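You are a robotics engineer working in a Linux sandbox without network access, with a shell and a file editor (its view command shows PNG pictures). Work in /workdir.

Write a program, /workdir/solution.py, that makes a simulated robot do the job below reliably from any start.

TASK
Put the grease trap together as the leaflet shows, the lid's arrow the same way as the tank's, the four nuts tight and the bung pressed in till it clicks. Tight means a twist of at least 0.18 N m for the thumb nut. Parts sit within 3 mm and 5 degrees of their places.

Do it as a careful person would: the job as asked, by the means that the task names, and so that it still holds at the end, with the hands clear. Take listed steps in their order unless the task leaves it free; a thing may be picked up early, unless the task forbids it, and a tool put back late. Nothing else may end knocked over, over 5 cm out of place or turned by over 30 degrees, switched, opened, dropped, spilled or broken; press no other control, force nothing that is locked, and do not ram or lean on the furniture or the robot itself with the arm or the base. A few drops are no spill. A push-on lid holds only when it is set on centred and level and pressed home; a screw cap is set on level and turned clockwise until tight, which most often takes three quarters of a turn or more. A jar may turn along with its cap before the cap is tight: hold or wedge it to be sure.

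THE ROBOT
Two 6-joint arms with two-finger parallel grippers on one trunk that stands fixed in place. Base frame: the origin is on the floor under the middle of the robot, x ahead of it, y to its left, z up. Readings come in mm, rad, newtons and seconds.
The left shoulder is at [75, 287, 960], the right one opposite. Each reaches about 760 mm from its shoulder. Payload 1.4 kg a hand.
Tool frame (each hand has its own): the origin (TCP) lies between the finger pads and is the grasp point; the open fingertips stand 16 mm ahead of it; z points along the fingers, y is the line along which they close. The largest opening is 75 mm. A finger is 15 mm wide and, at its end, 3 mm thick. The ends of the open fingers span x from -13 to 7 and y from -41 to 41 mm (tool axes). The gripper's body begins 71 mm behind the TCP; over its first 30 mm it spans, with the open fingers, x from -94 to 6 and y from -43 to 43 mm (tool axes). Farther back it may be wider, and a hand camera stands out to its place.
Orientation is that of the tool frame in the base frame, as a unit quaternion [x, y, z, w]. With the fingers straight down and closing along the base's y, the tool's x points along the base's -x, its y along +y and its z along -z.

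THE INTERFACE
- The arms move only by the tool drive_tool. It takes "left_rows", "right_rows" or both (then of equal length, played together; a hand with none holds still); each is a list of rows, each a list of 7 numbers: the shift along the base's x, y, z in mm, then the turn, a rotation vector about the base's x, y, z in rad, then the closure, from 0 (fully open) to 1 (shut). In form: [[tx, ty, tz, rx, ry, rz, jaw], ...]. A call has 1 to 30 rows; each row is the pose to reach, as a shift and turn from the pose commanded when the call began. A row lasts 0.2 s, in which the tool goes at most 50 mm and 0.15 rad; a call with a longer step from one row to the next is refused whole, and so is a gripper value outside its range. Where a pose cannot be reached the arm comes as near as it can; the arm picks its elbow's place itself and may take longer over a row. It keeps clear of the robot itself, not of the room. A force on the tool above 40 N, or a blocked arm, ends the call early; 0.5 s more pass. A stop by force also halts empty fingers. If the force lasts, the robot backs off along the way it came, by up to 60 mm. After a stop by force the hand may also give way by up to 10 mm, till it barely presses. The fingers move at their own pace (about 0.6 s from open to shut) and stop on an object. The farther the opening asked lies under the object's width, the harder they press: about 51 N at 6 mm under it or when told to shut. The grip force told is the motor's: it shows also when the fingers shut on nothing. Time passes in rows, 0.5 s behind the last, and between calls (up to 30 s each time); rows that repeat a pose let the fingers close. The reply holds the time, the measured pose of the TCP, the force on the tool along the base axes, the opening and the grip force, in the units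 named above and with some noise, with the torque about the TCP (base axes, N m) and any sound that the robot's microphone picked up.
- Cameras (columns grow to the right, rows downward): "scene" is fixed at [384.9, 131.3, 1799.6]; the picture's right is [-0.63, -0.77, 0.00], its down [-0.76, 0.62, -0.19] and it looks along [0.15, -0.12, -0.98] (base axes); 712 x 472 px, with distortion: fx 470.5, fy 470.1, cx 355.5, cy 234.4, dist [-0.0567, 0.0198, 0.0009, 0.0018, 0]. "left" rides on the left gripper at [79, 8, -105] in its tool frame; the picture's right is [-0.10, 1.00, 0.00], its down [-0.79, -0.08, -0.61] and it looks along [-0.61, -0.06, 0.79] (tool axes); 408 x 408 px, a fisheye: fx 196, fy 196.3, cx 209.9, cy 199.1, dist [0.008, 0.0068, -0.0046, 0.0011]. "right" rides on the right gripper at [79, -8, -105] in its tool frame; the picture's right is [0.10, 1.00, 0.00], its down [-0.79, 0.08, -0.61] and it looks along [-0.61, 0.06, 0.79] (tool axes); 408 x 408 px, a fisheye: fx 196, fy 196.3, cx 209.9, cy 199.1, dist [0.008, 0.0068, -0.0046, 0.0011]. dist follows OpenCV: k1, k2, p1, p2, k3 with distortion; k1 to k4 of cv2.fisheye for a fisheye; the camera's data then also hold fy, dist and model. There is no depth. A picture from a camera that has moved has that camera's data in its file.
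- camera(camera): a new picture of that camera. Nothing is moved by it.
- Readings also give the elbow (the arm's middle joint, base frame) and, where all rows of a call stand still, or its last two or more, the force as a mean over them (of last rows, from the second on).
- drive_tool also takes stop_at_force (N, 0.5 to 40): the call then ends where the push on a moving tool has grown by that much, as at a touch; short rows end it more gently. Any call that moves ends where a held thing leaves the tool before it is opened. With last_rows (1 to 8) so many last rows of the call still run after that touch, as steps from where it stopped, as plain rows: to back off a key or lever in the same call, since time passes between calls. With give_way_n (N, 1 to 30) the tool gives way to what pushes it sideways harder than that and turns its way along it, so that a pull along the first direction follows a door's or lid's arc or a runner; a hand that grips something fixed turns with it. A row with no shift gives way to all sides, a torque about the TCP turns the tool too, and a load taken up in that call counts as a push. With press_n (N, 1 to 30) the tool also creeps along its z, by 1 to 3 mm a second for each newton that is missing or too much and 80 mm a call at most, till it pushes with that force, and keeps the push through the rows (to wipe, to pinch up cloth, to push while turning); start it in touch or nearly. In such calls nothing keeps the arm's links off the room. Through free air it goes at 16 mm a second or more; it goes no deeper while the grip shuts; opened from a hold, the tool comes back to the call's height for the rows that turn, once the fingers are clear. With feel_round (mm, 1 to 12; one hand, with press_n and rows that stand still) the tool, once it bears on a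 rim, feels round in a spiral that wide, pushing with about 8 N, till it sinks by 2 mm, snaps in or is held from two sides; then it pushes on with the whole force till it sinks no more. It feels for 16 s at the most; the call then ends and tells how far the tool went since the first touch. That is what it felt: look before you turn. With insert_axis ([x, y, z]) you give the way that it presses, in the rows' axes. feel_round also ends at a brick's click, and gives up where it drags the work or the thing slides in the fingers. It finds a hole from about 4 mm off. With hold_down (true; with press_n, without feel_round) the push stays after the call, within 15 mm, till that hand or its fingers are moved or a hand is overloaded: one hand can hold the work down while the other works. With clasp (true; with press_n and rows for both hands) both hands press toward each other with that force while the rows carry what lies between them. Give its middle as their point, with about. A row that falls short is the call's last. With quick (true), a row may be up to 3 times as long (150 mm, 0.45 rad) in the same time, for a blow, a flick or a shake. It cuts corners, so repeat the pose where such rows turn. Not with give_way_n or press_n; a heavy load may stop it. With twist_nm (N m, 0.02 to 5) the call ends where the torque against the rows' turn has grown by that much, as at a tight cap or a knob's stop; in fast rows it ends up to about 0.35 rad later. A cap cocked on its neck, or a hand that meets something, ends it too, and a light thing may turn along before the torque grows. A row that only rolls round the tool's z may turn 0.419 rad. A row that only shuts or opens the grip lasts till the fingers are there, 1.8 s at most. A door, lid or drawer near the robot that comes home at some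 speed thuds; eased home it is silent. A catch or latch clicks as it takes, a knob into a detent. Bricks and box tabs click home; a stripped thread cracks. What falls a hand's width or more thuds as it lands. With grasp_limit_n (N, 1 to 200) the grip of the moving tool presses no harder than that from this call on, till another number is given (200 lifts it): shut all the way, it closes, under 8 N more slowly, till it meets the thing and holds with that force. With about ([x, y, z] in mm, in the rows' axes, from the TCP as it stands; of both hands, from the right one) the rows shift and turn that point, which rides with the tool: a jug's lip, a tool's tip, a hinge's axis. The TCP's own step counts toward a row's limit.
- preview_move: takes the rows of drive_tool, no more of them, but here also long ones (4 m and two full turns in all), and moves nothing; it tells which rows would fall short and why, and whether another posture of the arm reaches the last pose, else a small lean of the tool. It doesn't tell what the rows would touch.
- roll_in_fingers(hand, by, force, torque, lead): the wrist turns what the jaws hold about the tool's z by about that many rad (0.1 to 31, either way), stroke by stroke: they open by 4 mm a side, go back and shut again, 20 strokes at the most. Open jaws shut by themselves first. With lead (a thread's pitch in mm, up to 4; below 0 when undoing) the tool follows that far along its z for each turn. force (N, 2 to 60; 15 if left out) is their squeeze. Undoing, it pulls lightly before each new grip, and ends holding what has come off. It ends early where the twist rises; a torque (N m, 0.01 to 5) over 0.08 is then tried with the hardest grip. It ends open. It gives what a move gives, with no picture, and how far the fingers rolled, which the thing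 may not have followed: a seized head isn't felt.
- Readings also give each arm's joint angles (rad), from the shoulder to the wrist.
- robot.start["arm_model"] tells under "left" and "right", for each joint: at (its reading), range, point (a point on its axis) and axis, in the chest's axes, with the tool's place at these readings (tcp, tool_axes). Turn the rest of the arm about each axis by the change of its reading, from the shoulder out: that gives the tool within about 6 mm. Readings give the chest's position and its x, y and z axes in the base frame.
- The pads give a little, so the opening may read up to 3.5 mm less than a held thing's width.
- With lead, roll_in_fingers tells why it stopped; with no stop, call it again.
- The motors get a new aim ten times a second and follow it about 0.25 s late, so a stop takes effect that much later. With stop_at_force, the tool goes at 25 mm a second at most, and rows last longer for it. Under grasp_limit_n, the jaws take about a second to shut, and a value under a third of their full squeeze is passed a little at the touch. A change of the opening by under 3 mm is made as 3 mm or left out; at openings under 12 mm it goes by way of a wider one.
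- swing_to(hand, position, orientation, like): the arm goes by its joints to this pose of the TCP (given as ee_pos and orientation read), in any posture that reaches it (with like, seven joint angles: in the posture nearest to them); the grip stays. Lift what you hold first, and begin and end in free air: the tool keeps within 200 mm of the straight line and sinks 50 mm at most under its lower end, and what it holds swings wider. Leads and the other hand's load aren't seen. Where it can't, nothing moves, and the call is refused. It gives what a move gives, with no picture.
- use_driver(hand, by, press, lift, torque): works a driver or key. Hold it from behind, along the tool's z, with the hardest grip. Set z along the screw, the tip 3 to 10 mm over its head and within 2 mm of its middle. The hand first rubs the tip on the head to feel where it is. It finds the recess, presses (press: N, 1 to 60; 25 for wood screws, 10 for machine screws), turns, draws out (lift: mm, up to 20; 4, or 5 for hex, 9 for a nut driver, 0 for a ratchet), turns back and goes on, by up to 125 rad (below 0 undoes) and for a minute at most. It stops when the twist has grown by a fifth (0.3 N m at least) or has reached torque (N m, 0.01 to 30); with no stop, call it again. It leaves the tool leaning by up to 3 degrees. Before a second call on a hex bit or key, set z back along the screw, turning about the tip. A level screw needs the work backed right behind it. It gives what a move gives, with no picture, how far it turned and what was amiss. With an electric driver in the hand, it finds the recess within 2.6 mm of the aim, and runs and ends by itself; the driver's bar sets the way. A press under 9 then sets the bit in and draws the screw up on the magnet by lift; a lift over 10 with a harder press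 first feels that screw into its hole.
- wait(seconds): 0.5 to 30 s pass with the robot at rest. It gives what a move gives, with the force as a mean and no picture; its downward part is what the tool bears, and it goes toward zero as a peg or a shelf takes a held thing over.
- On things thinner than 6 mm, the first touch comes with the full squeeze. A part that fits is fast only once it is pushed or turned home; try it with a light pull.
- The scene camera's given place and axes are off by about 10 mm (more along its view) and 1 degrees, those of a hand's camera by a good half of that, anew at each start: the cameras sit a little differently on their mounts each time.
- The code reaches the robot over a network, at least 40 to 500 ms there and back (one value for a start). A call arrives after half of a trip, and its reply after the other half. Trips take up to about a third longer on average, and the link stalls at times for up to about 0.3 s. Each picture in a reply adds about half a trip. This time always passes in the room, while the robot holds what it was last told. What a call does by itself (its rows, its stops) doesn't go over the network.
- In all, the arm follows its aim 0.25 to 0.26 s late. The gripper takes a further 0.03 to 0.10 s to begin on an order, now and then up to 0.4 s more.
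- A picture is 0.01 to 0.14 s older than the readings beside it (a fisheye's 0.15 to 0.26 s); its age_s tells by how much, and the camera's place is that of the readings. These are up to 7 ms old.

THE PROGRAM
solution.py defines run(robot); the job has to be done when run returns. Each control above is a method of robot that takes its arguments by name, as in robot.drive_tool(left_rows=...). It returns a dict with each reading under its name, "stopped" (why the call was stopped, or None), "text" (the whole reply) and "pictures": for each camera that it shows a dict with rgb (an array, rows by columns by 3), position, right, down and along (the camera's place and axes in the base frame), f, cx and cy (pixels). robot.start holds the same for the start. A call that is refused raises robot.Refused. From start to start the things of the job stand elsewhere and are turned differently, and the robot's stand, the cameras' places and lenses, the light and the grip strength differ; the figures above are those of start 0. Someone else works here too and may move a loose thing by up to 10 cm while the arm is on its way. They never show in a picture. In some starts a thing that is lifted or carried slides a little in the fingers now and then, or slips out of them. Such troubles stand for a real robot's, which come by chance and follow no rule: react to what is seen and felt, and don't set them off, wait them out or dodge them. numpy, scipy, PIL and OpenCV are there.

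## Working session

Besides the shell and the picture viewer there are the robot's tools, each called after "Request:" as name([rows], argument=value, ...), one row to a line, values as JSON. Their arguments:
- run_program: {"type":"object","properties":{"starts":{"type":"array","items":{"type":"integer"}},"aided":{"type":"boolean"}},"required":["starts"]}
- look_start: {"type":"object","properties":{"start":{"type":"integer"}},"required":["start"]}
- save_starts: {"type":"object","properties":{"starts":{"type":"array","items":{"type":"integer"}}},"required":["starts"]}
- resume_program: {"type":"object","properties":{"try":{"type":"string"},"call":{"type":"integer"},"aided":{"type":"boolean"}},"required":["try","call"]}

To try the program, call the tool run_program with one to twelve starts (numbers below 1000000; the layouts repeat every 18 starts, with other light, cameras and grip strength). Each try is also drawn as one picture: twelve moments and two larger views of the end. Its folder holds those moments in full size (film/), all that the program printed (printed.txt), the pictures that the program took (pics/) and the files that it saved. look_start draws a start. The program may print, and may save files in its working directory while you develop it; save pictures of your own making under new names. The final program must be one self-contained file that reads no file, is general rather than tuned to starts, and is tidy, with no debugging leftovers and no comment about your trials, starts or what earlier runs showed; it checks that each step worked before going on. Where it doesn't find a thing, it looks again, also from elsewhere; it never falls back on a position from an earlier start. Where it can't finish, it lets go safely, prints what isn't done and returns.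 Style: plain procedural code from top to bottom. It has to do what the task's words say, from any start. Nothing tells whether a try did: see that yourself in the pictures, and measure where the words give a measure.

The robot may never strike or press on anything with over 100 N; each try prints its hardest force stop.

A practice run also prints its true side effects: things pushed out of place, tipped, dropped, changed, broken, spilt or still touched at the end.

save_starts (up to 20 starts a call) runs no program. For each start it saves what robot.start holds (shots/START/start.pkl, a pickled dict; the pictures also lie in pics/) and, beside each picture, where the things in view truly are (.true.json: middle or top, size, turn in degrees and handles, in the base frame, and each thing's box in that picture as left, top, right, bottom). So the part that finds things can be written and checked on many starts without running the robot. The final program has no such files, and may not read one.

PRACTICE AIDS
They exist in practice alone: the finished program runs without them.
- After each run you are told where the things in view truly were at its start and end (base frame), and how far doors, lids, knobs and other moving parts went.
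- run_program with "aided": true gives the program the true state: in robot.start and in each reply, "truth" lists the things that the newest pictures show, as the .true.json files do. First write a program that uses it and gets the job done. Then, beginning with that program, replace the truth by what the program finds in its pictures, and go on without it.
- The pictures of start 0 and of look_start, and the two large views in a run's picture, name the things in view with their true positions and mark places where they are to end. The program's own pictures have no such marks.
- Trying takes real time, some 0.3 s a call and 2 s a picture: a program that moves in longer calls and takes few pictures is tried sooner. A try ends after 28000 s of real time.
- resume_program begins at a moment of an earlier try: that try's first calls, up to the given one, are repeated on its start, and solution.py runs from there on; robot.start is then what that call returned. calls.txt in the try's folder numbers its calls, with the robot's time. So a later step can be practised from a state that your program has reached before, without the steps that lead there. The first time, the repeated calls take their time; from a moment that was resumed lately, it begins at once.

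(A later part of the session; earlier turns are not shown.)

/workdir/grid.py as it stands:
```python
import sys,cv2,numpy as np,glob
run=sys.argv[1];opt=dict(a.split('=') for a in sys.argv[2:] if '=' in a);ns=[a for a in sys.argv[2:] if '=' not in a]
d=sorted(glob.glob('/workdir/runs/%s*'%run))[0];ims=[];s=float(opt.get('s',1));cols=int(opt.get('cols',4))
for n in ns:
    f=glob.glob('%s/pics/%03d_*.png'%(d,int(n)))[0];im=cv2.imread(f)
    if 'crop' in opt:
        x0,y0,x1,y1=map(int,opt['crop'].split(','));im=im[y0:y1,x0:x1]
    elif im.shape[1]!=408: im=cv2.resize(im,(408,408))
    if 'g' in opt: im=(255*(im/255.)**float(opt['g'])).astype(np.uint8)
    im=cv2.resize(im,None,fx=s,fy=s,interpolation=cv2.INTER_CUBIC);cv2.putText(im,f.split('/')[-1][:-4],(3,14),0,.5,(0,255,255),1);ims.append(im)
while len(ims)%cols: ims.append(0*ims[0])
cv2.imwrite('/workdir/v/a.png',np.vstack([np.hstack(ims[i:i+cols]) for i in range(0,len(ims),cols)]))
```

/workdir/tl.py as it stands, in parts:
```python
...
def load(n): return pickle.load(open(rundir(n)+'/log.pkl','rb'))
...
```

Request:
run_program(starts=[286,289,290,291,292,293,294,295,296,297,299,306])

```text
start 286: the program ran to its end; ended at 1434 s after 941 calls; force stops 0; side effects: none; picture: runs/110_start286/film.png
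truly, at the start (base frame, mm): grease trap tank middle [489.0, 391.0, 818.0], turned -48.0 degrees; perforated screen middle [702.0, 193.0, 797.0], turned -48.0 degrees; arched baffle middle [635.0, 267.0, 798.0], turned -48.0 degrees; low weir middle [668.0, 230.0, 788.0], turned -48.0 degrees; crumb strainer middle [547.0, 154.0, 798.0], turned 42.0 degrees; outlet pipe middle [621.0, 72.0, 792.0], turned -48.0 degrees; trap lid middle [281.0, 556.0, 768.0], turned 42.0 degrees; thumb nut middle [296.0, 385.0, 761.0], turned -48.0 degrees; thumb nut middle [336.0, 340.0, 761.0], turned -48.0 degrees; thumb nut middle [377.0, 296.0, 761.0], turned -48.0 degrees; thumb nut middle [417.0, 252.0, 761.0], turned -48.0 degrees; inspection bung middle [458.0, 207.0, 765.0], turned -48.0 degrees; white parts board middle [458.0, 363.0, 754.0], turned -48.0 degrees; grease trap leaflet middle [620.0, 603.0, 873.0], turned -43.0 degrees; tart middle [200.0, 741.0, 754.0], turned -168.0 degrees
truly, at the end (base frame, mm): grease trap tank middle [488.0, 391.0, 818.0], turned -48.0 degrees; trap lid middle [489.0, 392.0, 881.0], turned -48.0 degrees; thumb nut middle [361.0, 421.0, 880.0], turned -15.0 degrees; thumb nut middle [506.0, 262.0, 880.0], turned -44.0 degrees; thumb nut middle [616.0, 361.0, 880.0], turned -102.0 degrees; thumb nut middle [470.0, 521.0, 880.0], turned -11.0 degrees; inspection bung middle [543.0, 333.0, 877.0], turned -13.0 degrees; white parts board middle [458.0, 363.0, 754.0], turned -48.0 degrees; tart middle [200.0, 741.0, 754.0], turned -168.0 degrees; grease trap leaflet middle [620.0, 603.0, 873.0], turned -43.0 degrees
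nut 4: tightened with 0.47 N m
nut 3: tightened with 0.28 N m
nut 2: tightened with 0.44 N m
nut 1: tightened with 0.43 N m
bung: the bung is not in the fingers
bung: the bung is not in the fingers
The grease trap is put together.

start 289: the program ran to its end; ended at 1278 s after 827 calls; force stops 0; side effects: none; picture: runs/110_start289/film.png
truly, at the start (base frame, mm): grease trap tank middle [463.0, 373.0, 818.0], turned -46.0 degrees; perforated screen middle [682.0, 182.0, 797.0], turned -46.0 degrees; arched baffle middle [613.0, 254.0, 798.0], turned -46.0 degrees; low weir middle [648.0, 218.0, 788.0], turned -46.0 degrees; crumb strainer middle [529.0, 137.0, 798.0], turned 44.0 degrees; outlet pipe middle [606.0, 59.0, 792.0], turned -46.0 degrees; trap lid middle [250.0, 531.0, 768.0], turned 44.0 degrees; thumb nut middle [270.0, 360.0, 761.0], turned -46.0 degrees; thumb nut middle [312.0, 317.0, 761.0], turned -46.0 degrees; thumb nut middle [354.0, 274.0, 761.0], turned -46.0 degrees; thumb nut middle [396.0, 231.0, 761.0], turned -46.0 degrees; inspection bung middle [438.0, 188.0, 765.0], turned -46.0 degrees; white parts board middle [433.0, 344.0, 754.0], turned -46.0 degrees; tart middle [200.0, 741.0, 754.0], turned -168.0 degrees; grease trap leaflet middle [604.0, 667.0, 873.0], turned -30.0 degrees; tart middle [260.0, 801.0, 754.0], turned -54.0 degrees
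truly, at the end (base frame, mm): grease trap tank middle [463.0, 373.0, 818.0], turned -46.0 degrees; trap lid middle [462.0, 372.0, 881.0], turned -46.0 degrees; thumb nut middle [334.0, 399.0, 880.0], turned -32.0 degrees; thumb nut middle [485.0, 244.0, 880.0], turned -106.0 degrees; thumb nut middle [440.0, 502.0, 880.0], turned -77.0 degrees; thumb nut middle [591.0, 347.0, 880.0], turned -49.0 degrees; inspection bung middle [518.0, 315.0, 877.0], turned -91.0 degrees; white parts board middle [433.0, 344.0, 754.0], turned -46.0 degrees; tart middle [200.0, 741.0, 754.0], turned -168.0 degrees; grease trap leaflet middle [604.0, 667.0, 873.0], turned -30.0 degrees
nut 3: tightened with 0.29 N m
nut 4: tightened with 0.36 N m
nut 2: tightened with 0.55 N m
nut 1: tightened with 0.44 N m
The grease trap is put together.

start 290: the program ran to its end; ended at 1436 s after 865 calls; force stops 0; side effects: none; picture: runs/110_start290/film.png
truly, at the start (base frame, mm): grease trap tank middle [470.0, 382.0, 818.0], turned -41.0 degrees; perforated screen middle [703.0, 208.0, 797.0], turned -41.0 degrees; arched baffle middle [628.0, 275.0, 798.0], turned -41.0 degrees; low weir middle [666.0, 241.0, 788.0], turned -41.0 degrees; crumb strainer middle [554.0, 152.0, 798.0], turned 49.0 degrees; outlet pipe middle [637.0, 79.0, 792.0], turned -41.0 degrees; trap lid middle [246.0, 524.0, 768.0], turned 49.0 degrees; thumb nut middle [279.0, 354.0, 761.0], turned -41.0 degrees; thumb nut middle [324.0, 315.0, 761.0], turned -41.0 degrees; thumb nut middle [369.0, 275.0, 761.0], turned -41.0 degrees; thumb nut middle [414.0, 235.0, 761.0], turned -41.0 degrees; inspection bung middle [459.0, 196.0, 765.0], turned -41.0 degrees; white parts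 board middle [442.0, 351.0, 754.0], turned -41.0 degrees
truly, at the end (base frame, mm): grease trap tank middle [470.0, 382.0, 818.0], turned -41.0 degrees; trap lid middle [470.0, 382.0, 881.0], turned -42.0 degrees; thumb nut middle [501.0, 255.0, 880.0], turned 49.0 degrees; thumb nut middle [340.0, 398.0, 880.0], turned -29.0 degrees; thumb nut middle [438.0, 509.0, 880.0], turned -12.0 degrees; thumb nut middle [599.0, 366.0, 880.0], turned -57.0 degrees; inspection bung middle [530.0, 329.0, 877.0], turned -11.0 degrees; white parts board middle [442.0, 351.0, 754.0], turned -41.0 degrees; grease trap leaflet middle [545.0, 650.0, 873.0], turned -48.0 degrees; tart middle [200.0, 741.0, 754.0], turned -168.0 degrees
lid: the lid has shifted in the fingers
nut 3: tightened with 0.44 N m
nut 4: tightened with 0.50 N m
nut 1: tightened with 0.35 N m
nut 2: tightened with 0.35 N m
The grease trap is put together.

start 291: the program ran to its end; ended at 1325 s after 765 calls; force stops 0; side effects: none; picture: runs/110_start291/film.png
truly, at the start (base frame, mm): grease trap tank middle [480.0, 370.0, 818.0], turned -51.0 degrees; perforated screen middle [682.0, 161.0, 797.0], turned -51.0 degrees; arched baffle middle [619.0, 238.0, 798.0], turned -51.0 degrees; low weir middle [651.0, 200.0, 788.0], turned -51.0 degrees; crumb strainer middle [526.0, 129.0, 798.0], turned 39.0 degrees; outlet pipe middle [596.0, 44.0, 792.0], turned -51.0 degrees; trap lid middle [281.0, 545.0, 768.0], turned 39.0 degrees; thumb nut middle [287.0, 373.0, 761.0], turned -51.0 degrees; thumb nut middle [325.0, 327.0, 761.0], turned -51.0 degrees; thumb nut middle [363.0, 280.0, 761.0], turned -51.0 degrees; thumb nut middle [401.0, 234.0, 761.0], turned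 -51.0 degrees; inspection bung middle [439.0, 188.0, 765.0], turned -51.0 degrees; white parts board middle [447.0, 343.0, 754.0], turned -51.0 degrees
truly, at the end (base frame, mm): grease trap tank middle [479.0, 370.0, 818.0], turned -51.0 degrees; trap lid middle [479.0, 370.0, 881.0], turned -51.0 degrees; thumb nut middle [354.0, 406.0, 880.0], turned -30.0 degrees; thumb nut middle [491.0, 239.0, 880.0], turned -125.0 degrees; thumb nut middle [605.0, 333.0, 880.0], turned -131.0 degrees; thumb nut middle [468.0, 500.0, 880.0], turned -26.0 degrees; inspection bung middle [530.0, 308.0, 877.0], turned -21.0 degrees; white parts board middle [447.0, 343.0, 754.0], turned -51.0 degrees; grease trap leaflet middle [600.0, 668.0, 873.0], turned -37.0 degrees
nut 4: tightened with 0.54 N m
nut 3: tightened with 0.48 N m
nut 2: tightened with 0.42 N m
nut 1: tightened with 0.50 N m
The grease trap is put together.

start 292: the program ran to its end; ended at 1280 s after 812 calls; force stops 0; side effects: none; picture: runs/110_start292/film.png
truly, at the start (base frame, mm): grease trap tank middle [446.0, 362.0, 818.0], turned -46.0 degrees; perforated screen middle [665.0, 171.0, 797.0], turned -46.0 degrees; arched baffle middle [595.0, 243.0, 798.0], turned -46.0 degrees; low weir middle [630.0, 207.0, 788.0], turned -46.0 degrees; crumb strainer middle [511.0, 127.0, 798.0], turned 44.0 degrees; outlet pipe middle [588.0, 48.0, 792.0], turned -46.0 degrees; trap lid middle [233.0, 521.0, 768.0], turned 44.0 degrees; thumb nut middle [253.0, 350.0, 761.0], turned -46.0 degrees; thumb nut middle [295.0, 307.0, 761.0], turned -46.0 degrees; thumb nut middle [337.0, 264.0, 761.0], turned -46.0 degrees; thumb nut middle [378.0, 221.0, 761.0], turned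 -46.0 degrees; inspection bung middle [420.0, 177.0, 765.0], turned -46.0 degrees; white parts board middle [415.0, 333.0, 754.0], turned -46.0 degrees
truly, at the end (base frame, mm): grease trap tank middle [445.0, 362.0, 818.0], turned -46.0 degrees; trap lid middle [444.0, 362.0, 881.0], turned -46.0 degrees; thumb nut middle [317.0, 388.0, 880.0], turned -22.0 degrees; thumb nut middle [467.0, 233.0, 880.0], turned -61.0 degrees; thumb nut middle [573.0, 336.0, 880.0], turned -42.0 degrees; thumb nut middle [423.0, 491.0, 880.0], turned -21.0 degrees; inspection bung middle [500.0, 304.0, 877.0], turned 76.0 degrees; white parts board middle [415.0, 333.0, 754.0], turned -46.0 degrees; tart middle [200.0, 741.0, 754.0], turned -168.0 degrees
nut 4: tightened with 0.42 N m
nut 3: tightened with 0.29 N m
nut 2: tightened with 0.23 N m
nut 1: tightened with 0.48 N m
The grease trap is put together.

start 293: the program ran to its end; ended at 1482 s after 1031 calls; force stops 0; side effects: none; picture: runs/110_start293/film.png
truly, at the start (base frame, mm): grease trap tank middle [561.0, -44.0, 818.0], turned -90.0 degrees; perforated screen middle [585.0, -334.0, 797.0], turned -90.0 degrees; arched baffle middle [585.0, -234.0, 798.0], turned -90.0 degrees; low weir middle [585.0, -284.0, 788.0], turned -90.0 degrees; crumb strainer middle [444.0, -259.0, 798.0], turned 0.0 degrees; outlet pipe middle [444.0, -369.0, 792.0], turned -90.0 degrees; trap lid middle [519.0, 218.0, 768.0], turned 0.0 degrees; thumb nut middle [414.0, 81.0, 761.0], turned -90.0 degrees; thumb nut middle [414.0, 21.0, 761.0], turned -90.0 degrees; thumb nut middle [414.0, -39.0, 761.0], turned -90.0 degrees; thumb nut middle [414.0, -99.0, 761.0], turned -90.0 degrees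; inspection bung middle [414.0, -159.0, 765.0], turned -90.0 degrees; white parts board middle [519.0, -44.0, 754.0], turned -90.0 degrees
truly, at the end (base frame, mm): grease trap tank middle [562.0, -41.0, 818.0], turned -91.0 degrees; trap lid middle [563.0, -41.0, 881.0], turned -91.0 degrees; thumb nut middle [634.0, -150.0, 880.0], turned 180.0 degrees; thumb nut middle [490.0, 69.0, 880.0], turned -85.0 degrees; thumb nut middle [486.0, -147.0, 880.0], turned -152.0 degrees; thumb nut middle [638.0, 66.0, 880.0], turned 179.0 degrees; inspection bung middle [561.0, -121.0, 877.0], turned -91.0 degrees
nut 4: tightened with 0.53 N m
nut 1: tightened with 0.39 N m
nut 3: tightened with 0.53 N m
nut 2: tightened with 0.56 N m
The grease trap is put together.

start 294: the program ran to its end; ended at 1391 s after 945 calls; force stops 0; side effects: none; picture: runs/110_start294/film.png
truly, at the start (base frame, mm): grease trap tank middle [584.0, -67.0, 818.0], turned -95.0 degrees; perforated screen middle [583.0, -358.0, 797.0], turned -95.0 degrees; arched baffle middle [592.0, -258.0, 798.0], turned -95.0 degrees; low weir middle [588.0, -308.0, 788.0], turned -95.0 degrees; crumb strainer middle [449.0, -271.0, 798.0], turned -5.0 degrees; outlet pipe middle [440.0, -381.0, 792.0], turned -95.0 degrees; trap lid middle [564.0, 198.0, 768.0], turned -5.0 degrees; thumb nut middle [448.0, 70.0, 761.0], turned -95.0 degrees; thumb nut middle [443.0, 10.0, 761.0], turned -95.0 degrees; thumb nut middle [438.0, -50.0, 761.0], turned -95.0 degrees; thumb nut middle [433.0, -109.0, 761.0], turned -95.0 degrees; inspection bung middle [428.0, -169.0, 765.0], turned -95.0 degrees; white parts board middle [542.0, -63.0, 754.0], turned -95.0 degrees
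truly, at the end (base frame, mm): grease trap tank middle [579.0, -42.0, 818.0], turned -94.0 degrees; trap lid middle [580.0, -43.0, 881.0], turned -94.0 degrees; thumb nut middle [513.0, 71.0, 880.0], turned -153.0 degrees; thumb nut middle [497.0, -144.0, 880.0], turned -154.0 degrees; thumb nut middle [645.0, -155.0, 880.0], turned -155.0 degrees; thumb nut middle [661.0, 61.0, 880.0], turned 158.0 degrees; inspection bung middle [574.0, -122.0, 877.0], turned -79.0 degrees
nut 4: tightened with 0.46 N m
far right nut: the nut is not in the fingers
nut 3: tightened with 0.43 N m
nut 2: tightened with 0.25 N m
nut 1: tightened with 0.49 N m
The grease trap is put together.

start 295: the program ran to its end; ended at 1258 s after 854 calls; force stops 0; side effects: none; picture: runs/110_start295/film.png
truly, at the start (base frame, mm): grease trap tank middle [451.0, 395.0, 818.0], turned -43.0 degrees; perforated screen middle [679.0, 215.0, 797.0], turned -43.0 degrees; arched baffle middle [606.0, 283.0, 798.0], turned -43.0 degrees; low weir middle [643.0, 249.0, 788.0], turned -43.0 degrees; crumb strainer middle [528.0, 163.0, 798.0], turned 47.0 degrees; outlet pipe middle [609.0, 88.0, 792.0], turned -43.0 degrees; trap lid middle [230.0, 543.0, 768.0], turned 47.0 degrees; thumb nut middle [259.0, 372.0, 761.0], turned -43.0 degrees; thumb nut middle [303.0, 332.0, 761.0], turned -43.0 degrees; thumb nut middle [347.0, 291.0, 761.0], turned -43.0 degrees; thumb nut middle [391.0, 250.0, 761.0], turned -43.0 degrees; inspection bung middle [435.0, 209.0, 765.0], turned -43.0 degrees; white parts board middle [422.0, 364.0, 754.0], turned -43.0 degrees; tart middle [200.0, 741.0, 754.0], turned -168.0 degrees
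truly, at the end (base frame, mm): grease trap tank middle [450.0, 395.0, 818.0], turned -43.0 degrees; trap lid middle [450.0, 394.0, 881.0], turned -43.0 degrees; thumb nut middle [321.0, 414.0, 880.0], turned -1.0 degrees; thumb nut middle [479.0, 267.0, 880.0], turned -45.0 degrees; thumb nut middle [422.0, 522.0, 880.0], turned -20.0 degrees; thumb nut middle [580.0, 375.0, 880.0], turned -52.0 degrees; inspection bung middle [509.0, 340.0, 877.0], turned 77.0 degrees; white parts board middle [422.0, 364.0, 754.0], turned -43.0 degrees; tart middle [200.0, 741.0, 754.0], turned -168.0 degrees; grease trap leaflet middle [651.0, 618.0, 873.0], turned -32.0 degrees
nut 3: tightened with 0.47 N m
nut 4: tightened with 0.32 N m
nut 2: tightened with 0.50 N m
nut 1: tightened with 0.56 N m
The grease trap is put together.

start 296: the program ran to its end; ended at 1456 s after 931 calls; force stops 0; side effects: none; picture: runs/110_start296/film.png
truly, at the start (base frame, mm): grease trap tank middle [491.0, 412.0, 818.0], turned -50.0 degrees; perforated screen middle [698.0, 207.0, 797.0], turned -50.0 degrees; arched baffle middle [633.0, 283.0, 798.0], turned -50.0 degrees; low weir middle [665.0, 245.0, 788.0], turned -50.0 degrees; crumb strainer middle [542.0, 173.0, 798.0], turned 40.0 degrees; outlet pipe middle [613.0, 89.0, 792.0], turned -50.0 degrees; trap lid middle [289.0, 584.0, 768.0], turned 40.0 degrees; thumb nut middle [298.0, 412.0, 761.0], turned -50.0 degrees; thumb nut middle [337.0, 366.0, 761.0], turned -50.0 degrees; thumb nut middle [376.0, 321.0, 761.0], turned -50.0 degrees; thumb nut middle [415.0, 275.0, 761.0], turned -50.0 degrees; inspection bung middle [454.0, 229.0, 765.0], turned -50.0 degrees; white parts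 board middle [459.0, 385.0, 754.0], turned -50.0 degrees
truly, at the end (base frame, mm): grease trap tank middle [491.0, 412.0, 818.0], turned -50.0 degrees; trap lid middle [492.0, 412.0, 881.0], turned -50.0 degrees; thumb nut middle [364.0, 446.0, 880.0], turned -41.0 degrees; thumb nut middle [504.0, 282.0, 880.0], turned -142.0 degrees; thumb nut middle [477.0, 542.0, 880.0], turned -82.0 degrees; thumb nut middle [617.0, 378.0, 880.0], turned -87.0 degrees; inspection bung middle [544.0, 351.0, 877.0], turned -5.0 degrees; white parts board middle [459.0, 385.0, 754.0], turned -50.0 degrees; tart middle [200.0, 741.0, 754.0], turned -168.0 degrees
nut 3: tightened with 0.42 N m
nut 4: tightened with 0.26 N m
nut 2: tightened with 0.32 N m
nut 1: tightened with 0.58 N m
The grease trap is put together.

start 297: the program ran to its end; ended at 1791 s after 1214 calls; force stops 0; side effects: none; picture: runs/110_start297/film.png
truly, at the start (base frame, mm): grease trap tank middle [569.0, -61.0, 818.0], turned -93.0 degrees; perforated screen middle [579.0, -352.0, 797.0], turned -93.0 degrees; arched baffle middle [584.0, -252.0, 798.0], turned -93.0 degrees; low weir middle [581.0, -302.0, 788.0], turned -93.0 degrees; crumb strainer middle [442.0, -270.0, 798.0], turned -3.0 degrees; outlet pipe middle [436.0, -380.0, 792.0], turned -93.0 degrees; trap lid middle [541.0, 202.0, 768.0], turned -3.0 degrees; thumb nut middle [429.0, 71.0, 761.0], turned -93.0 degrees; thumb nut middle [426.0, 11.0, 761.0], turned -93.0 degrees; thumb nut middle [423.0, -49.0, 761.0], turned -93.0 degrees; thumb nut middle [420.0, -109.0, 761.0], turned -93.0 degrees; inspection bung middle [417.0, -169.0, 765.0], turned -93.0 degrees; white parts board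 middle [527.0, -59.0, 754.0], turned -93.0 degrees
truly, at the end (base frame, mm): grease trap tank middle [572.0, -49.0, 818.0], turned -95.0 degrees; trap lid middle [572.0, -49.0, 881.0], turned -95.0 degrees; thumb nut middle [488.0, -150.0, 880.0], turned 177.0 degrees; thumb nut middle [507.0, 65.0, 880.0], turned -142.0 degrees; thumb nut middle [636.0, -163.0, 880.0], turned -175.0 degrees; thumb nut middle [655.0, 52.0, 880.0], turned 173.0 degrees; inspection bung middle [565.0, -129.0, 877.0], turned -79.0 degrees
centring the strainer: the strainer stands aside of its place
centring the strainer: the strainer stands aside of its place
pipe: the pipe does not go onto its spigot
pipe: the pipe does not go onto its spigot
nut 4: tightened with 0.51 N m
nut 3: tightened with 0.34 N m
nut 1: tightened with 0.38 N m
nut 2: tightened with 0.51 N m
The grease trap is put together.

start 299: the program ran to its end; ended at 1339 s after 796 calls; force stops 0; side effects: none; picture: runs/110_start299/film.png
truly, at the start (base frame, mm): grease trap tank middle [445.0, -15.0, 818.0], turned -87.0 degrees; perforated screen middle [486.0, -303.0, 797.0], turned -87.0 degrees; arched baffle middle [480.0, -203.0, 798.0], turned -87.0 degrees; low weir middle [483.0, -253.0, 788.0], turned -87.0 degrees; crumb strainer middle [341.0, -237.0, 798.0], turned 3.0 degrees; outlet pipe middle [347.0, -346.0, 792.0], turned -87.0 degrees; trap lid middle [388.0, 244.0, 768.0], turned 3.0 degrees; thumb nut middle [291.0, 101.0, 761.0], turned -87.0 degrees; thumb nut middle [295.0, 41.0, 761.0], turned -87.0 degrees; thumb nut middle [298.0, -19.0, 761.0], turned -87.0 degrees; thumb nut middle [302.0, -79.0, 761.0], turned -87.0 degrees; inspection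 bung middle [305.0, -138.0, 765.0], turned -87.0 degrees; white parts board middle [403.0, -18.0, 754.0], turned -87.0 degrees
truly, at the end (base frame, mm): grease trap tank middle [445.0, -15.0, 818.0], turned -87.0 degrees; trap lid middle [446.0, -16.0, 881.0], turned -87.0 degrees; thumb nut middle [365.0, 89.0, 880.0], turned -86.0 degrees; thumb nut middle [377.0, -127.0, 880.0], turned 173.0 degrees; thumb nut middle [524.0, -119.0, 880.0], turned 159.0 degrees; thumb nut middle [513.0, 97.0, 880.0], turned -82.0 degrees; inspection bung middle [450.0, -96.0, 877.0], turned -72.0 degrees; tart middle [516.0, 433.0, 754.0], turned 147.0 degrees; tart middle [516.0, 516.0, 754.0], turned 90.0 degrees; tart middle [600.0, 433.0, 754.0], turned -99.0 degrees; pizza box left front ear middle [481.0, 664.0, 741.0], turned to -0.0 degrees (shut 90.0, open 0.0); tart middle [600.0, 516.0, 754.0], turned -156.0 degrees; baking tray middle [600.0, 474.0, 744.0], turned 90.0 degrees
truly, parts that move: pizza box left front ear turns from 90 (shut) to 0 (open) degrees: -0 at the start, -0 to -0 on the way, -0 at the end
strainer: the strainer has moved
centring the strainer: the strainer stands aside of its place
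nut 4: tightened with 0.34 N m
nut 3: tightened with 0.43 N m
nut 2: tightened with 0.32 N m
nut 1: tightened with 0.47 N m
The grease trap is put together.

start 306: the program ran to its end; ended at 1508 s after 1001 calls; force stops 0; side effects: none; picture: runs/110_start306/film.png
truly, at the start (base frame, mm): grease trap tank middle [565.0, -80.0, 818.0], turned -93.0 degrees; perforated screen middle [575.0, -371.0, 797.0], turned -93.0 degrees; arched baffle middle [580.0, -271.0, 798.0], turned -93.0 degrees; low weir middle [578.0, -321.0, 788.0], turned -93.0 degrees; crumb strainer middle [438.0, -290.0, 798.0], turned -3.0 degrees; outlet pipe middle [433.0, -400.0, 792.0], turned -93.0 degrees; trap lid middle [534.0, 183.0, 768.0], turned -3.0 degrees; thumb nut middle [423.0, 51.0, 761.0], turned -93.0 degrees; thumb nut middle [421.0, -9.0, 761.0], turned -93.0 degrees; thumb nut middle [418.0, -69.0, 761.0], turned -93.0 degrees; thumb nut middle [415.0, -129.0, 761.0], turned -93.0 degrees; inspection bung middle [413.0, -189.0, 765.0], turned -93.0 degrees; white parts board middle [523.0, -78.0, 754.0], turned -93.0 degrees
truly, at the end (base frame, mm): grease trap tank middle [558.0, -59.0, 818.0], turned -91.0 degrees; trap lid middle [559.0, -58.0, 881.0], turned -91.0 degrees; thumb nut middle [481.0, -165.0, 880.0], turned -125.0 degrees; thumb nut middle [629.0, -168.0, 880.0], turned -142.0 degrees; thumb nut middle [487.0, 51.0, 880.0], turned -165.0 degrees; thumb nut middle [635.0, 48.0, 880.0], turned -146.0 degrees; inspection bung middle [557.0, -138.0, 877.0], turned -91.0 degrees
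nut 4: tightened with 0.53 N m
far right nut: the nut 3 has moved
nut 2: tightened with 0.53 N m
nut 1: tightened with 0.46 N m
near left nut: the nut 3 stood too near the tank
nut 3: tightened with 0.46 N m
The grease trap is put together.
```

```bash
cd /workdir && sed -n '/^def stroke_range/,/^def nut_on/p;/^def fit_nut/,/^def spare_wrist/p;/^def fit_pipe/,/^def stud_depths/p;/^def grasp/,/^def grip_anew/p' solution.py
```

```text
def grasp(hand, name, grip, leave):
    """Shuts the fingers on a thing, notes how it lies between them and lifts it a little."""
    lies, support, place = inverse(where(hand)) @ stand(name) @ grip, S.parent[name], where(name)
    set_jaws(hand, 0, HARDEST)
    if not in_fingers(hand, name):
        raise Trouble(f"the {name} is not in the fingers")
    lies = pose(lies[:3, 3] * (1, 0, 1), rot_y(turn_vector(lies[:3, :3])[1]))
    put(name, hand, where(hand) @ lies @ inverse(leave), np.zeros(6))
    loosen(name, (.7, .3, .7, .5 * DEG, .7 * DEG, .5 * DEG), leave @ pose(PAD))
    S.grip = leave
    if not lift_out(hand, name) or not in_fingers(hand, name):
        put(name, support, place)
        raise Trouble(f"the {name} does not come up")


def grip_anew(hand, name):
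def fit_pipe(name):
    """Lowers the pipe into the outlet's chamber and works it onto the spigot."""
    goal = GOAL[name]
    styles = [(grip_at((0, 0, z), tilt * DEG), .05 * tilt + .4 * (z - 60))
              for tilt in range(0, 56, 5) for z in (60, 66, 72)]
    hand = take(name, styles, goal, 105)
    carry(hand, name, raised(goal, 120))
    watch(hand)
    guide(hand, name, [raised(goal, 105), raised(goal, 45)], 8)
    line_up(hand, name, raised(goal, 26), .5, .02, load=False)
    guide(hand, name, [raised(goal, 12)], 4)
    for k in range(5):
        watch(hand, load=False)
        if off(name, goal)[1] < 16.5:
            break
        jiggle(hand, name, raised(goal, 16), (0, 0, 0), 2, 1.5 + .6 * k, rows=20)
    else:
        raise Trouble("the pipe does not go onto its spigot")
    guide(hand, name, [raised(goal, -3)], 4)
    drive(hand, pressing(hand, [tool_for(name, goal)] * 2, -4 * UP, where(name)[:3, 3]))
    watch(hand, load=False)
    leave_thing(hand, name)
    check_seat(hand, name, goal, level=5)


def stud_depths():
def stroke_range(hand, name):
    """The tilt and the first and last bearing of the widest clockwise stroke round a nut on its stud."""
    centre, scene = raised(where(name), -nut_gap(name))[:3, 3], obstacles(name)
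    bearings = heading(centre - shoulder(hand)) + np.arange(-70, 71, 5) * DEG
    options = [(-999, 0, 0, 0)]
    for tilt in np.arange(10, 46, 5) * DEG:
        first = None
        for bearing in bearings:
            tool = pose(centre) @ grip_at((0, 0, 11.5), tilt, bearing)
            reach = min(reach_margin(hand, tool), reach_margin(hand, raised(tool, 20)))
            free = reach > -2 and hand_room(tool, 40, scene) > 2
            first = None if not free else bearing if first is None else first
            if free:
                options.append((bearing - first - .6 * tilt - 6 * max(tilt - 40 * DEG, 0), tilt, bearing, first))
    _, tilt, first, last = max(options)
    if first - last < 20 * DEG:
        raise Trouble(f"the {hand} hand has no room to turn the nut")
    return tilt, first, last


def nut_gap(name):
    """How high a nut stands above the lid."""
    return local_pose(name)[2, 3] - FLANGE_TOP - LID_THICKNESS


def twist(hand):
    """The clockwise torque (N m) at the pads: the mean of the reading and of what the last two joints' lag tells."""
    tool, points, axes = arm_chain(hand, S.q[hand])
    spoke = apply(tool, PAD) - points[5]
    share = axes[4:] @ spoke / abs(spoke[2])
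    by_lag = (share * trailing(hand)[4:] - abs(share) * FRICTION[4:]) @ STIFFNESS[4:]
    return (by_lag + S.reply[hand + "_wrist_torque"][2] - FRICTION[5] * STIFFNESS[5]) / 2


def stroke(start, end, step):
    """The bearings of a stroke's rows, with a gentle start and stop."""
    count = int(abs(end - start) / step) + 1
    return start + (end - start) * np.r_[np.arange(count) + .5, count] / count


def screw_down(hand, name):
    """Runs the nut down with light, quick strokes, then tightens it with firm ones, shorter once it resists."""
    def tool_at(bearing):
        return pose(where(name)[:3, 3]) @ grip_at((0, 0, 11.5), tilt, bearing)

    tilt, first, last = stroke_range(hand, name)
    travel(hand, raised(tool_at(first), 22), 40)
    watch(hand, name)
    move(hand, tool_at(first), 8)
    turned, firm, resisted = 0, False, []
    while turned < 12 * 2 * np.pi and len(resisted) < 8:
        loosen(name, (0, 0, .4, 0, 0, 0))
        shown = watch(hand, name)[name]
        settle(hand, tool_at(first), 2, 2, .04, PAD, 2)
        firm = firm or nut_gap(name) < .4
        end = max(last, first - (RANDOM.uniform(25, 45) if resisted else 75 if firm else 180) * DEG)
        poses = [tool_at(bearing) for bearing in stroke(first, end, .1 if firm else .3)]
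        commands = pressing(hand, poses, -2 * UP, where(name)[:3, 3])
        drive(hand, [arm_joints(hand, S.aim[hand])[0]] + commands, [1] * (len(poses) + 1),
              quick=True, grasp_limit_n=40 if firm else 10)
        turned, torque = turned + first - end, twist(hand)
        if not in_fingers(hand, name):
            if not shown:
                put(name, hand, where(name))
            raise Trouble("the nut is not in the fingers")
        if firm and torque > .15:
            resisted.append(torque)
        if len(resisted) > 2 and max(resisted) > .22:
            print(f"{name}: tightened with {max(resisted):.2f} N m")
            return let_go(hand, 40, 30)
        firm = firm or torque > .1 and nut_gap(name) < 3.5
        if nut_gap(name) > .5:
            S.base[name] = raised(S.base[name], -THREAD_PITCH * (first - end) / (2 * np.pi))
        poses = [tool_at(bearing) for bearing in stroke(end, first, .33)]
        commands = [wanted_joints(hand, tool_at(end))] + commands_along(hand, poses)
        drive(hand, commands, [closure(40)] * len(commands), quick=True)
    raise Trouble("the nut does not get tight")


def nut_on(k):
def fit_nut(k):
    if k < 2:
        draw_near(k)
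    if not nut_on(k):
        set_nut(k)
    screw_down(S.working, nut_on(k))


def spare_wrist(hand, push, spot):
```

```bash
cd /workdir && N=$(ls runs/110_start286/pics | grep -E "left.png|right.png" | sort -n | tail -56 | head -40 | cut -d_ -f1 | tr '\n' ' '); python3 grid.py 110_start286 $N crop=110,70,310,270 s=1 cols=8 g=0.8
```

```text
(no output)
```

View /workdir/v/a.png

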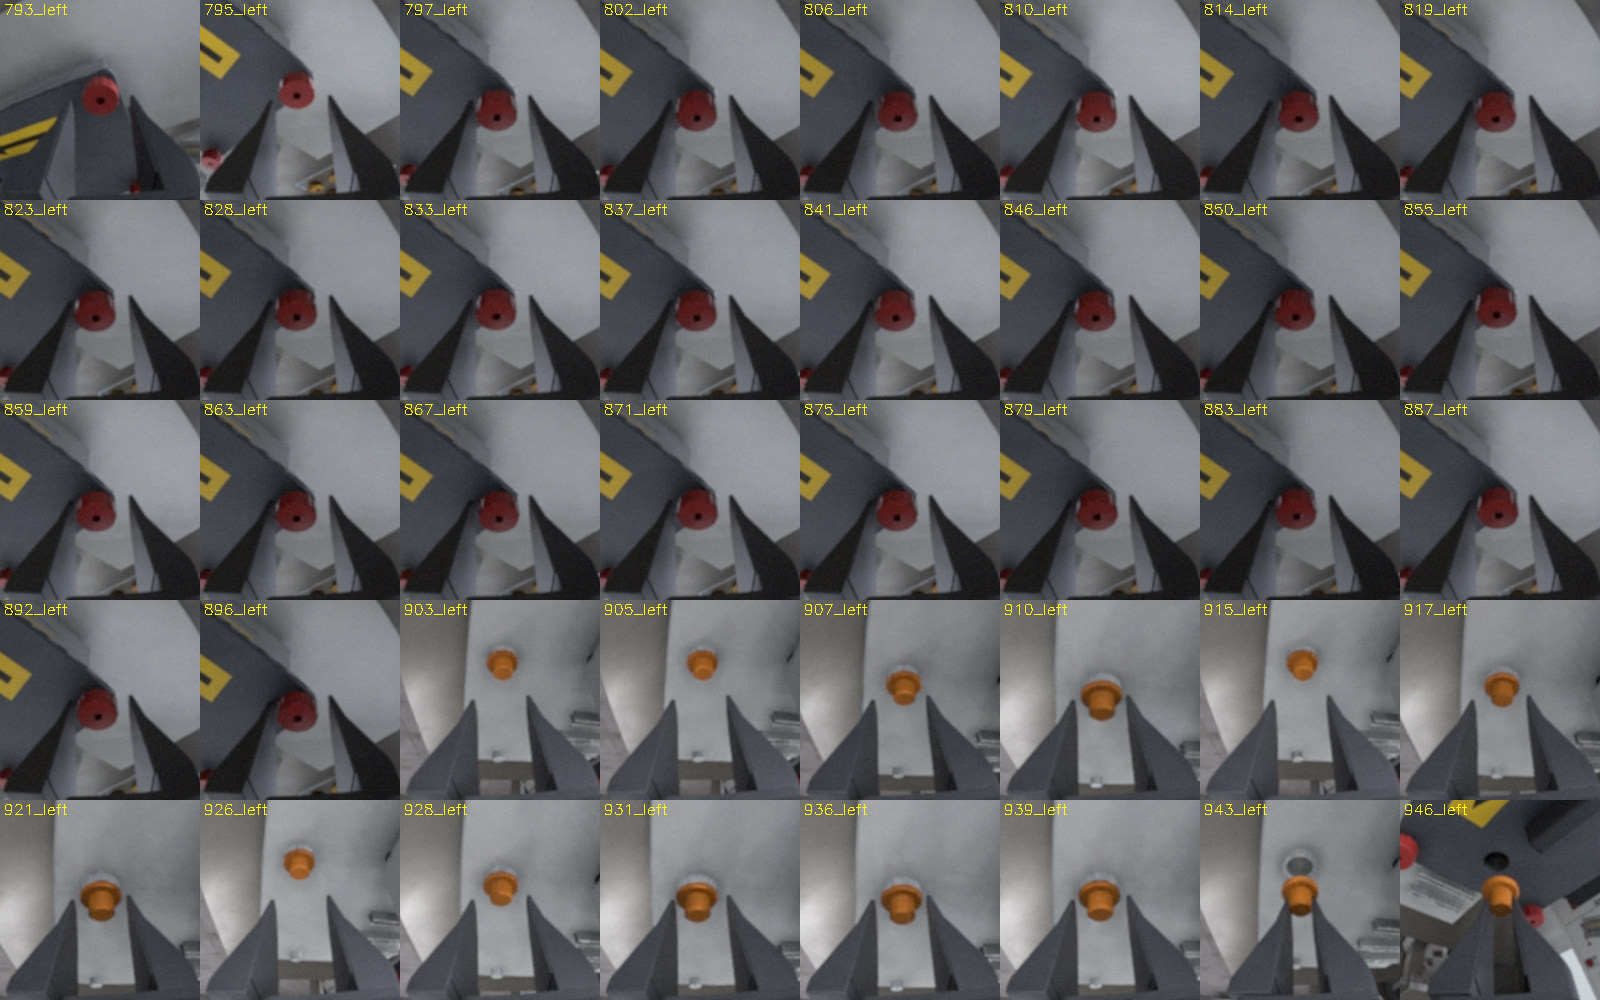

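```bash
cd /workdir && grep -n "#dev" src/i_steps.py | grep -i -E "stroke|torque" ; grep -E "stroke" runs/088_start260/dev.txt | sed 's/  */ /g' | tail -30 | cut -c1-170; grep -h "tightened" runs/08[078]_*/printed.txt runs/07[489]_*/printed.txt runs/090_*/printed.txt runs/103_*/printed.txt runs/110_*/printed.txt | awk '{print $5}' | sort -n | awk '{a[NR]=$1} END{print NR, "min",a[1],a[2],a[3],a[4],a[5],a[6],a[7],a[8],"5%",a[int(NR*.05)],"median",a[int(NR/2)]}'; grep -H -E "tightened with 0.2" runs/08[078]_*/printed.txt runs/07[48]_*/printed.txt
```

```text
267:    log("stroke", tilt / DEG, (first - bearings[14]) / DEG, (last - bearings[14]) / DEG)  #dev
314:        log("turned", turned / 6.283, firm, float(torque), S.reply[hand + "_wrist_torque"][2], float(nut_gap(name)), np.array(miss(hand, tool_at(end))), *rd(hand)[4:])  #dev
[305] stroke 20.00 70.00 -70.00
[418] stroke 40.00 45.00 -45.00
[640] stroke 10.00 70.00 -70.00
[760] stroke 10.00 70.00 -70.00
426 min 0.22 0.23 0.24 0.25 0.25 0.25 0.26 0.26 5% 0.30 median 0.47
runs/080_start234/printed.txt:nut 1: tightened with 0.22 N m
runs/080_start238/printed.txt:nut 1: tightened with 0.28 N m
runs/087_start243/printed.txt:nut 2: tightened with 0.26 N m
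runs/087_start245/printed.txt:nut 4: tightened with 0.25 N m
runs/088_start256/printed.txt:nut 2: tightened with 0.27 N m
runs/088_start263/printed.txt:nut 2: tightened with 0.25 N m
runs/078_start209/printed.txt:nut 4: tightened with 0.28 N m
runs/078_start210/printed.txt:nut 2: tightened with 0.24 N m
```

```bash
cd /workdir && cat > s79.py <<'E'
import re,glob,numpy as np
rows=[]
for d in sorted(glob.glob('runs/08[078]_*')+glob.glob('runs/07[48]_*')):
    cur=[];
    for l in open(d+'/dev.txt'):
        m=re.match(r'\[(\d+)\]\s+turned\s+(\S+)\s+(True|False)\s+(\S+)\s+(\S+)\s+(\S+)',l)
        if m: cur.append((int(m[1]),float(m[2]),m[3]=='True',float(m[4]),float(m[5]),float(m[6])))
        elif '== done' in l and 'nut' in l and cur:
            rows.append((d[5:],l.split('done')[1].split('t=')[0].strip(),cur));cur=[]
out=[]
for d,w,c in rows:
    t=np.array([x[3] for x in c]);r=np.array([x[4] for x in c]);n=len(c)
    free=slice(1,max(2,n-6))
    out.append((t[-4:].max(),np.median(t[free]),t[free].max(),r[-4:].max(),np.median(r[free]),d,w,t[-7:]))
out.sort(key=lambda o:o[0])
print(len(out),'bias median',np.median([o[1] for o in out]),'max',max(o[1] for o in out),'min',min(o[1] for o in out))
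for o in out[:12]: print('final %.2f free med %.2f max %.2f | reading final %.2f free %.2f'%o[:5],o[5],o[6],o[7])
E
python3 s79.py; grep -E "turned|truth nut 1|== " runs/080_start234/dev.txt | sed 's/  */ /g' | cut -c1-150 | grep -B28 -m1 -A1 "done near right nut"
```

```text
235 bias median 0.005 max 0.045 min -0.04
final 0.16 free med 0.02 max 0.30 | reading final 0.22 free 0.07 074_start197 far right nut [0.09 0.16 0.13 0.09 0.12 0.12 0.16]
final 0.18 free med 0.01 max 0.03 | reading final 0.21 free 0.06 074_start201 near left nut [0.02 0.02 0.43 0.1  0.13 0.16 0.18]
final 0.22 free med 0.02 max 0.04 | reading final 0.22 free 0.08 080_start234 near left nut [0.04 0.04 0.04 0.15 0.2  0.15 0.22]
final 0.24 free med 0.00 max 0.02 | reading final 0.31 free 0.08 078_start210 near right nut [ 0.02 -0.    0.01  0.02  0.16  0.24  0.24]
final 0.25 free med 0.02 max 0.06 | reading final 0.33 free 0.07 087_start245 far left nut [0.04 0.02 0.02 0.02 0.25 0.23 0.18]
final 0.25 free med 0.01 max 0.03 | reading final 0.34 free 0.09 088_start263 near left nut [-0.01  0.01  0.01  0.17  0.25  0.13  0.17]
final 0.26 free med 0.02 max 0.04 | reading final 0.27 free 0.08 087_start243 far right nut [ 0.03  0.06  0.02 -0.    0.26  0.2   0.2 ]
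final 0.27 free med 0.01 max 0.03 | reading final 0.30 free 0.07 088_start256 near right nut [-0.04  0.01  0.02  0.01  0.22  0.27  0.2 ]
final 0.28 free med 0.01 max 0.04 | reading final 0.31 free 0.07 078_start209 far left nut [ 0.02 -0.03  0.04  0.01  0.25  0.28  0.28]
final 0.28 free med 0.02 max 0.06 | reading final 0.31 free 0.09 080_start238 far right nut [ 0.06  0.17  0.04  0.12 -0.02  0.28  0.23]
final 0.30 free med 0.01 max 0.03 | reading final 0.35 free 0.07 074_start202 far right nut [0.02 0.   0.02 0.02 0.22 0.19 0.3 ]
final 0.30 free med 0.01 max 0.04 | reading final 0.35 free 0.07 078_start213 near right nut [0.01 0.01 0.02 0.15 0.26 0.27 0.3 ]
[686] turned 6.19 True 0.24 0.29 0.22 [0.7 2.6 0. ] open 26.90 grip 41.50 lag [ 7.5 23.6 12.8 15.9 15.9 32.7]
[689] turned 6.30 True 0.39 0.40 0.40 [3.2 1. 0. ] open 26.50 grip 40.00 lag [ 8.6 0.8 16.6 32. 32.8 45.3]
[692] turned 6.42 True 0.37 0.39 0.39 [2.3 0.6 0. ] open 26.90 grip 41.40 lag [ 9.1 3.4 12.7 28.2 28.9 43.1]
[694] == done far right nut t=987 real=978
[694] == done sliding the tank's right end back t=987 real=978
[703] == round nut 2 t=1004 real=993
[707] == took nut 2 t=1009 real=997
[724] == nut placed 2 t=1030 real=1017
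[730] turned 0.39 False -0.00 0.08 5.14 [0.3 2.5 0. ] open 26.90 grip 10.70 lag [-7.2 -1.8 7. 19.4 7.1 7.1]
[735] turned 0.78 False 0.02 0.05 4.81 [1.1 1.2 0. ] open 27.20 grip 11.70 lag [-5.2 -4.3 16. 14.8 9. 14.2]
[739] turned 1.17 False 0.05 0.09 4.43 [1.7 0.6 0. ] open 27.20 grip 9.90 lag [-2.9 -1.9 14.1 18.1 12.7 15.8]
[744] turned 1.56 False -0.01 0.07 3.87 [1.1 1.9 0. ] open 26.50 grip 11.70 lag [-5.2 0.5 4.8 23.7 7.4 6.7]
[748] turned 1.94 False 0.04 0.10 3.46 [0.8 1.3 0. ] open 27.20 grip 12.00 lag [-4.1 -0.9 9.1 19.5 13.2 13.4]
[753] turned 2.33 False 0.02 0.11 3.27 [1.3 2.4 0. ] open 26.90 grip 11.50 lag [-4.4 11.6 2. 25.2 10.2 9.2]
[758] turned 2.72 False 0.02 0.10 3.00 [0.7 1.1 0. ] open 26.90 grip 9.50 lag [-5.6 3.2 11.5 15.7 8. 9.9]
[762] turned 3.11 False 0.00 0.06 2.63 [1.9 1.1 0. ] open 27.20 grip 11.90 lag [-5.3 2.4 4.4 27.5 10.2 10.5]
[766] turned 3.50 False 0.02 0.09 2.25 [1.5 1.1 0. ] open 26.90 grip 7.60 lag [-5.3 -0.8 10.1 20.3 13. 9.8]
[770] turned 3.89 False 0.03 0.10 2.02 [1.2 0.6 0. ] open 27.20 grip 11.20 lag [-6.1 -4.9 19.5 11.4 8.3 12.9]
[775] turned 4.28 False -0.00 0.10 1.57 [1.8 0.6 0. ] open 27.20 grip 11.00 lag [-6.7 6.4 3.9 24.2 11.4 4.8]
[779] turned 4.67 False 0.02 0.08 1.12 [2. 0.6 0. ] open 26.90 grip 7.70 lag [-7. 0.6 14.2 17. 12.4 11.6]
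[784] turned 5.06 False 0.04 0.13 0.75 [2.2 1.2 0. ] open 27.20 grip 11.60 lag [-4.3 0.3 16.3 15.5 18.3 9.9]
[789] turned 5.26 True -0.02 0.04 0.33 [2. 0.7 0. ] open 26.90 grip 37.50 lag [ -8.7 17.4 4.8 -14. 7. 8.9]
[794] turned 5.47 True 0.04 0.10 0.19 [1.6 1.2 0. ] open 26.50 grip 37.30 lag [ -8. 11.9 7.7 -15.5 7.5 14.4]
[798] turned 5.68 True 0.04 0.10 0.02 [1.5 0.3 0. ] open 26.90 grip 40.50 lag [ -8.2 19.9 -0.8 -10.4 6. 13.8]
[803] turned 5.89 True 0.05 0.09 -0.03 [2. 0.3 0. ] open 26.50 grip 38.20 lag [ -7.5 12.1 9.9 -16.6 8.2 16.7]
[807] turned 6.10 True 0.19 0.19 -0.26 [1.6 1.9 0. ] open 26.20 grip 36.80 lag [-8.3 15. -0.5 -8.3 13.8 35.2]
[812] turned 6.20 True 0.35 0.37 -0.32 [1.8 2.3 0.1] open 26.20 grip 34.80 lag [-10.6 20.9 4.8 -21.3 7.9 50.7]
[817] turned 6.28 True 0.38 0.42 -0.51 [3. 0.4 0.1] open 26.90 grip 41.70 lag [-10.1 19.4 0.5 -13.4 12.2 50.5]
[819] == done near right nut t=1191 real=1136
[824] == trouble near left nut t=1203 real=1144
```

```bash
cd /workdir && cat > s80.py <<'E'
"""camera calls with the camera's place: where does the hand leave one nut for the next"""
import sys,glob,json,os,numpy as np
d='runs/'+sys.argv[1]
calls=[l.split() for l in open(d+'/calls.txt')]
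cams=[int(c[0]) for c in calls if c[3]=='camera']
pics=sorted([f for f in glob.glob(d+'/pics/*.png') if not os.path.basename(f).startswith('000')],key=lambda f:int(os.path.basename(f).split('_')[0]))
print(len(cams),len(pics))
P=[np.array(json.load(open(f[:-3]+'json'))['position']) if os.path.exists(f[:-3]+'json') else np.zeros(3) for f in pics]
run=0
for i in range(1,len(P)):
    if np.linalg.norm(P[i]-P[i-1])<12: run+=1
    else:
        if run>=10: print('long stay ends: camera call',cams[i-1],os.path.basename(pics[i-1]),P[i-1],'then',[' '.join((c[0],c[1],c[3][:5])) for c in calls[cams[i-1]:cams[i]]])
        run=0
E
python3 s80.py 110_start292
cat > solution.py <<'E'
import numpy as np
def run(robot):
    r=robot.start;h='left'
    def show(tag,r):
        L=robot.camera(camera=h)['truth'];p=np.array(r[h+'_ee_pos'])
        n=min((t for t in L if 'nut' in t['name']),key=lambda t:np.linalg.norm(p-t['centre']),default=None)
        print(tag,'nut yaw',n and n['yaw'],n and n['centre'],'torque z',r[h+'_wrist_torque'][2],'grip',r[h+'_finger_force'],r[h+'_opening'],'roll %.1f'%np.degrees(r[h+'_joint angles'][6]),r.get('heard'))
    show('start',r)
    r=robot.drive_tool(left_rows=[[0,0,0,0,0,0,1]]*2,grasp_limit_n=200);show('hard',r)
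    for k in range(14):
        r=robot.drive_tool(left_rows=[[0,0,0,0,0,-.02*(i+1),1] for i in range(2)],about=[0,0,-10]);show(k,r)
E
```

```text
256 256
long stay ends: camera call 397 442_left.png [419.3 399.6 982.8] then ['398 623.7 drive', '399 624.5 drive', '400 627.2 drive', '401 628.6 drive', '402 630.4 drive', '403 641.5 drive', '404 641.6 camer']
long stay ends: camera call 514 564_left.png [527.8 221.4 948.9] then ['515 821.7 drive', '516 824.4 drive', '517 825.8 drive', '518 827.6 drive', '519 837.7 drive', '520 837.8 camer']
long stay ends: camera call 643 697_left.png [407.7 157.  983.8] then ['644 1027.7 drive', '645 1029.1 drive', '646 1030.9 drive', '647 1037.9 drive', '648 1038.0 camer']
long stay ends: camera call 747 804_left.png [300.  297.1 984.1] then ['748 1211.2 drive', '749 1212.6 drive', '750 1214.4 drive', '751 1221.8 drive', '752 1221.9 camer']
long stay ends: camera call 805 863_left.png [464.6 239.  999.1] then ['806 1270.3 drive', '807 1271.3 drive', '808 1272.5 drive', '809 1273.9 drive', '810 1275.8 drive', '811 1275.9 camer']
```

Request:
resume_program(try="110_start292", call=644, aided=true)

```text
start 292: the program ran to its end; ended at 1046 s after 31 calls; force stops 0; side effects: gt nut is still touched; picture: runs/111_start292/film.png
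truly, at the start (base frame, mm): grease trap tank middle [446.0, 362.0, 818.0], turned -46.0 degrees; perforated screen middle [665.0, 171.0, 797.0], turned -46.0 degrees; arched baffle middle [595.0, 243.0, 798.0], turned -46.0 degrees; low weir middle [630.0, 207.0, 788.0], turned -46.0 degrees; crumb strainer middle [511.0, 127.0, 798.0], turned 44.0 degrees; outlet pipe middle [588.0, 48.0, 792.0], turned -46.0 degrees; trap lid middle [233.0, 521.0, 768.0], turned 44.0 degrees; thumb nut middle [253.0, 350.0, 761.0], turned -46.0 degrees; thumb nut middle [295.0, 307.0, 761.0], turned -46.0 degrees; thumb nut middle [337.0, 264.0, 761.0], turned -46.0 degrees; thumb nut middle [378.0, 221.0, 761.0], turned -46.0 degrees; inspection bung middle [420.0, 177.0, 765.0], turned -46.0 degrees; white parts board middle [415.0, 333.0, 754.0], turned -46.0 degrees
truly, at the end (base frame, mm): grease trap tank middle [445.0, 362.0, 818.0], turned -46.0 degrees; outlet pipe middle [503.0, 302.0, 810.0], turned -62.0 degrees; trap lid middle [445.0, 362.0, 881.0], turned -46.0 degrees; thumb nut middle [467.0, 233.0, 880.0], turned -71.0 degrees; thumb nut middle [573.0, 336.0, 880.0], turned -42.0 degrees; thumb nut middle [423.0, 491.0, 880.0], turned -21.0 degrees; inspection bung middle [420.0, 177.0, 765.0], turned -46.0 degrees; white parts board middle [415.0, 333.0, 754.0], turned -46.0 degrees; grease trap leaflet middle [740.0, 555.0, 873.0], turned -51.0 degrees
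start nut yaw -61.0 [467.0, 233.0, 880.0] torque z 0.3 grip 33.3 26.4 roll 23.7 None
hard nut yaw -61.0 [467.0, 233.0, 880.0] torque z 0.24 grip 51.0 26.2 roll 23.3 None
0 nut yaw -61.0 [467.0, 233.0, 880.0] torque z 0.25 grip 51.0 26.2 roll 21.9 None
1 nut yaw -61.0 [467.0, 233.0, 880.0] torque z 0.33 grip 49.9 26.1 roll 20.1 None
2 nut yaw -61.0 [467.0, 233.0, 880.0] torque z 0.47 grip 49.9 25.9 roll 18.5 None
3 nut yaw -62.0 [467.0, 233.0, 880.0] torque z 0.66 grip 50.3 26.1 roll 17.2 None
4 nut yaw -63.0 [467.0, 233.0, 880.0] torque z 0.68 grip 50.5 26.1 roll 15.3 None
5 nut yaw -64.0 [467.0, 233.0, 880.0] torque z 0.71 grip 50.7 26.2 roll 13.2 None
6 nut yaw -66.0 [467.0, 233.0, 880.0] torque z 0.72 grip 50.8 26.2 roll 11.5 None
7 nut yaw -67.0 [467.0, 233.0, 880.0] torque z 0.76 grip 50.9 26.2 roll 9.1 None
8 nut yaw -69.0 [467.0, 233.0, 880.0] torque z 0.77 grip 51.3 26.2 roll 7.2 None
9 nut yaw -70.0 [467.0, 233.0, 880.0] torque z 0.77 grip 51.8 26.4 roll 5.0 None
10 nut yaw -70.0 [467.0, 233.0, 880.0] torque z 0.68 grip 52.5 26.6 roll 2.4 None
11 nut yaw -71.0 [467.0, 233.0, 880.0] torque z 0.66 grip 52.2 26.7 roll -0.3 None
12 nut yaw -71.0 [467.0, 233.0, 880.0] torque z 0.63 grip 52.0 26.7 roll -2.5 None
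13 nut yaw -71.0 [467.0, 233.0, 880.0] torque z 0.49 grip 52.1 26.9 roll -4.9 None
```

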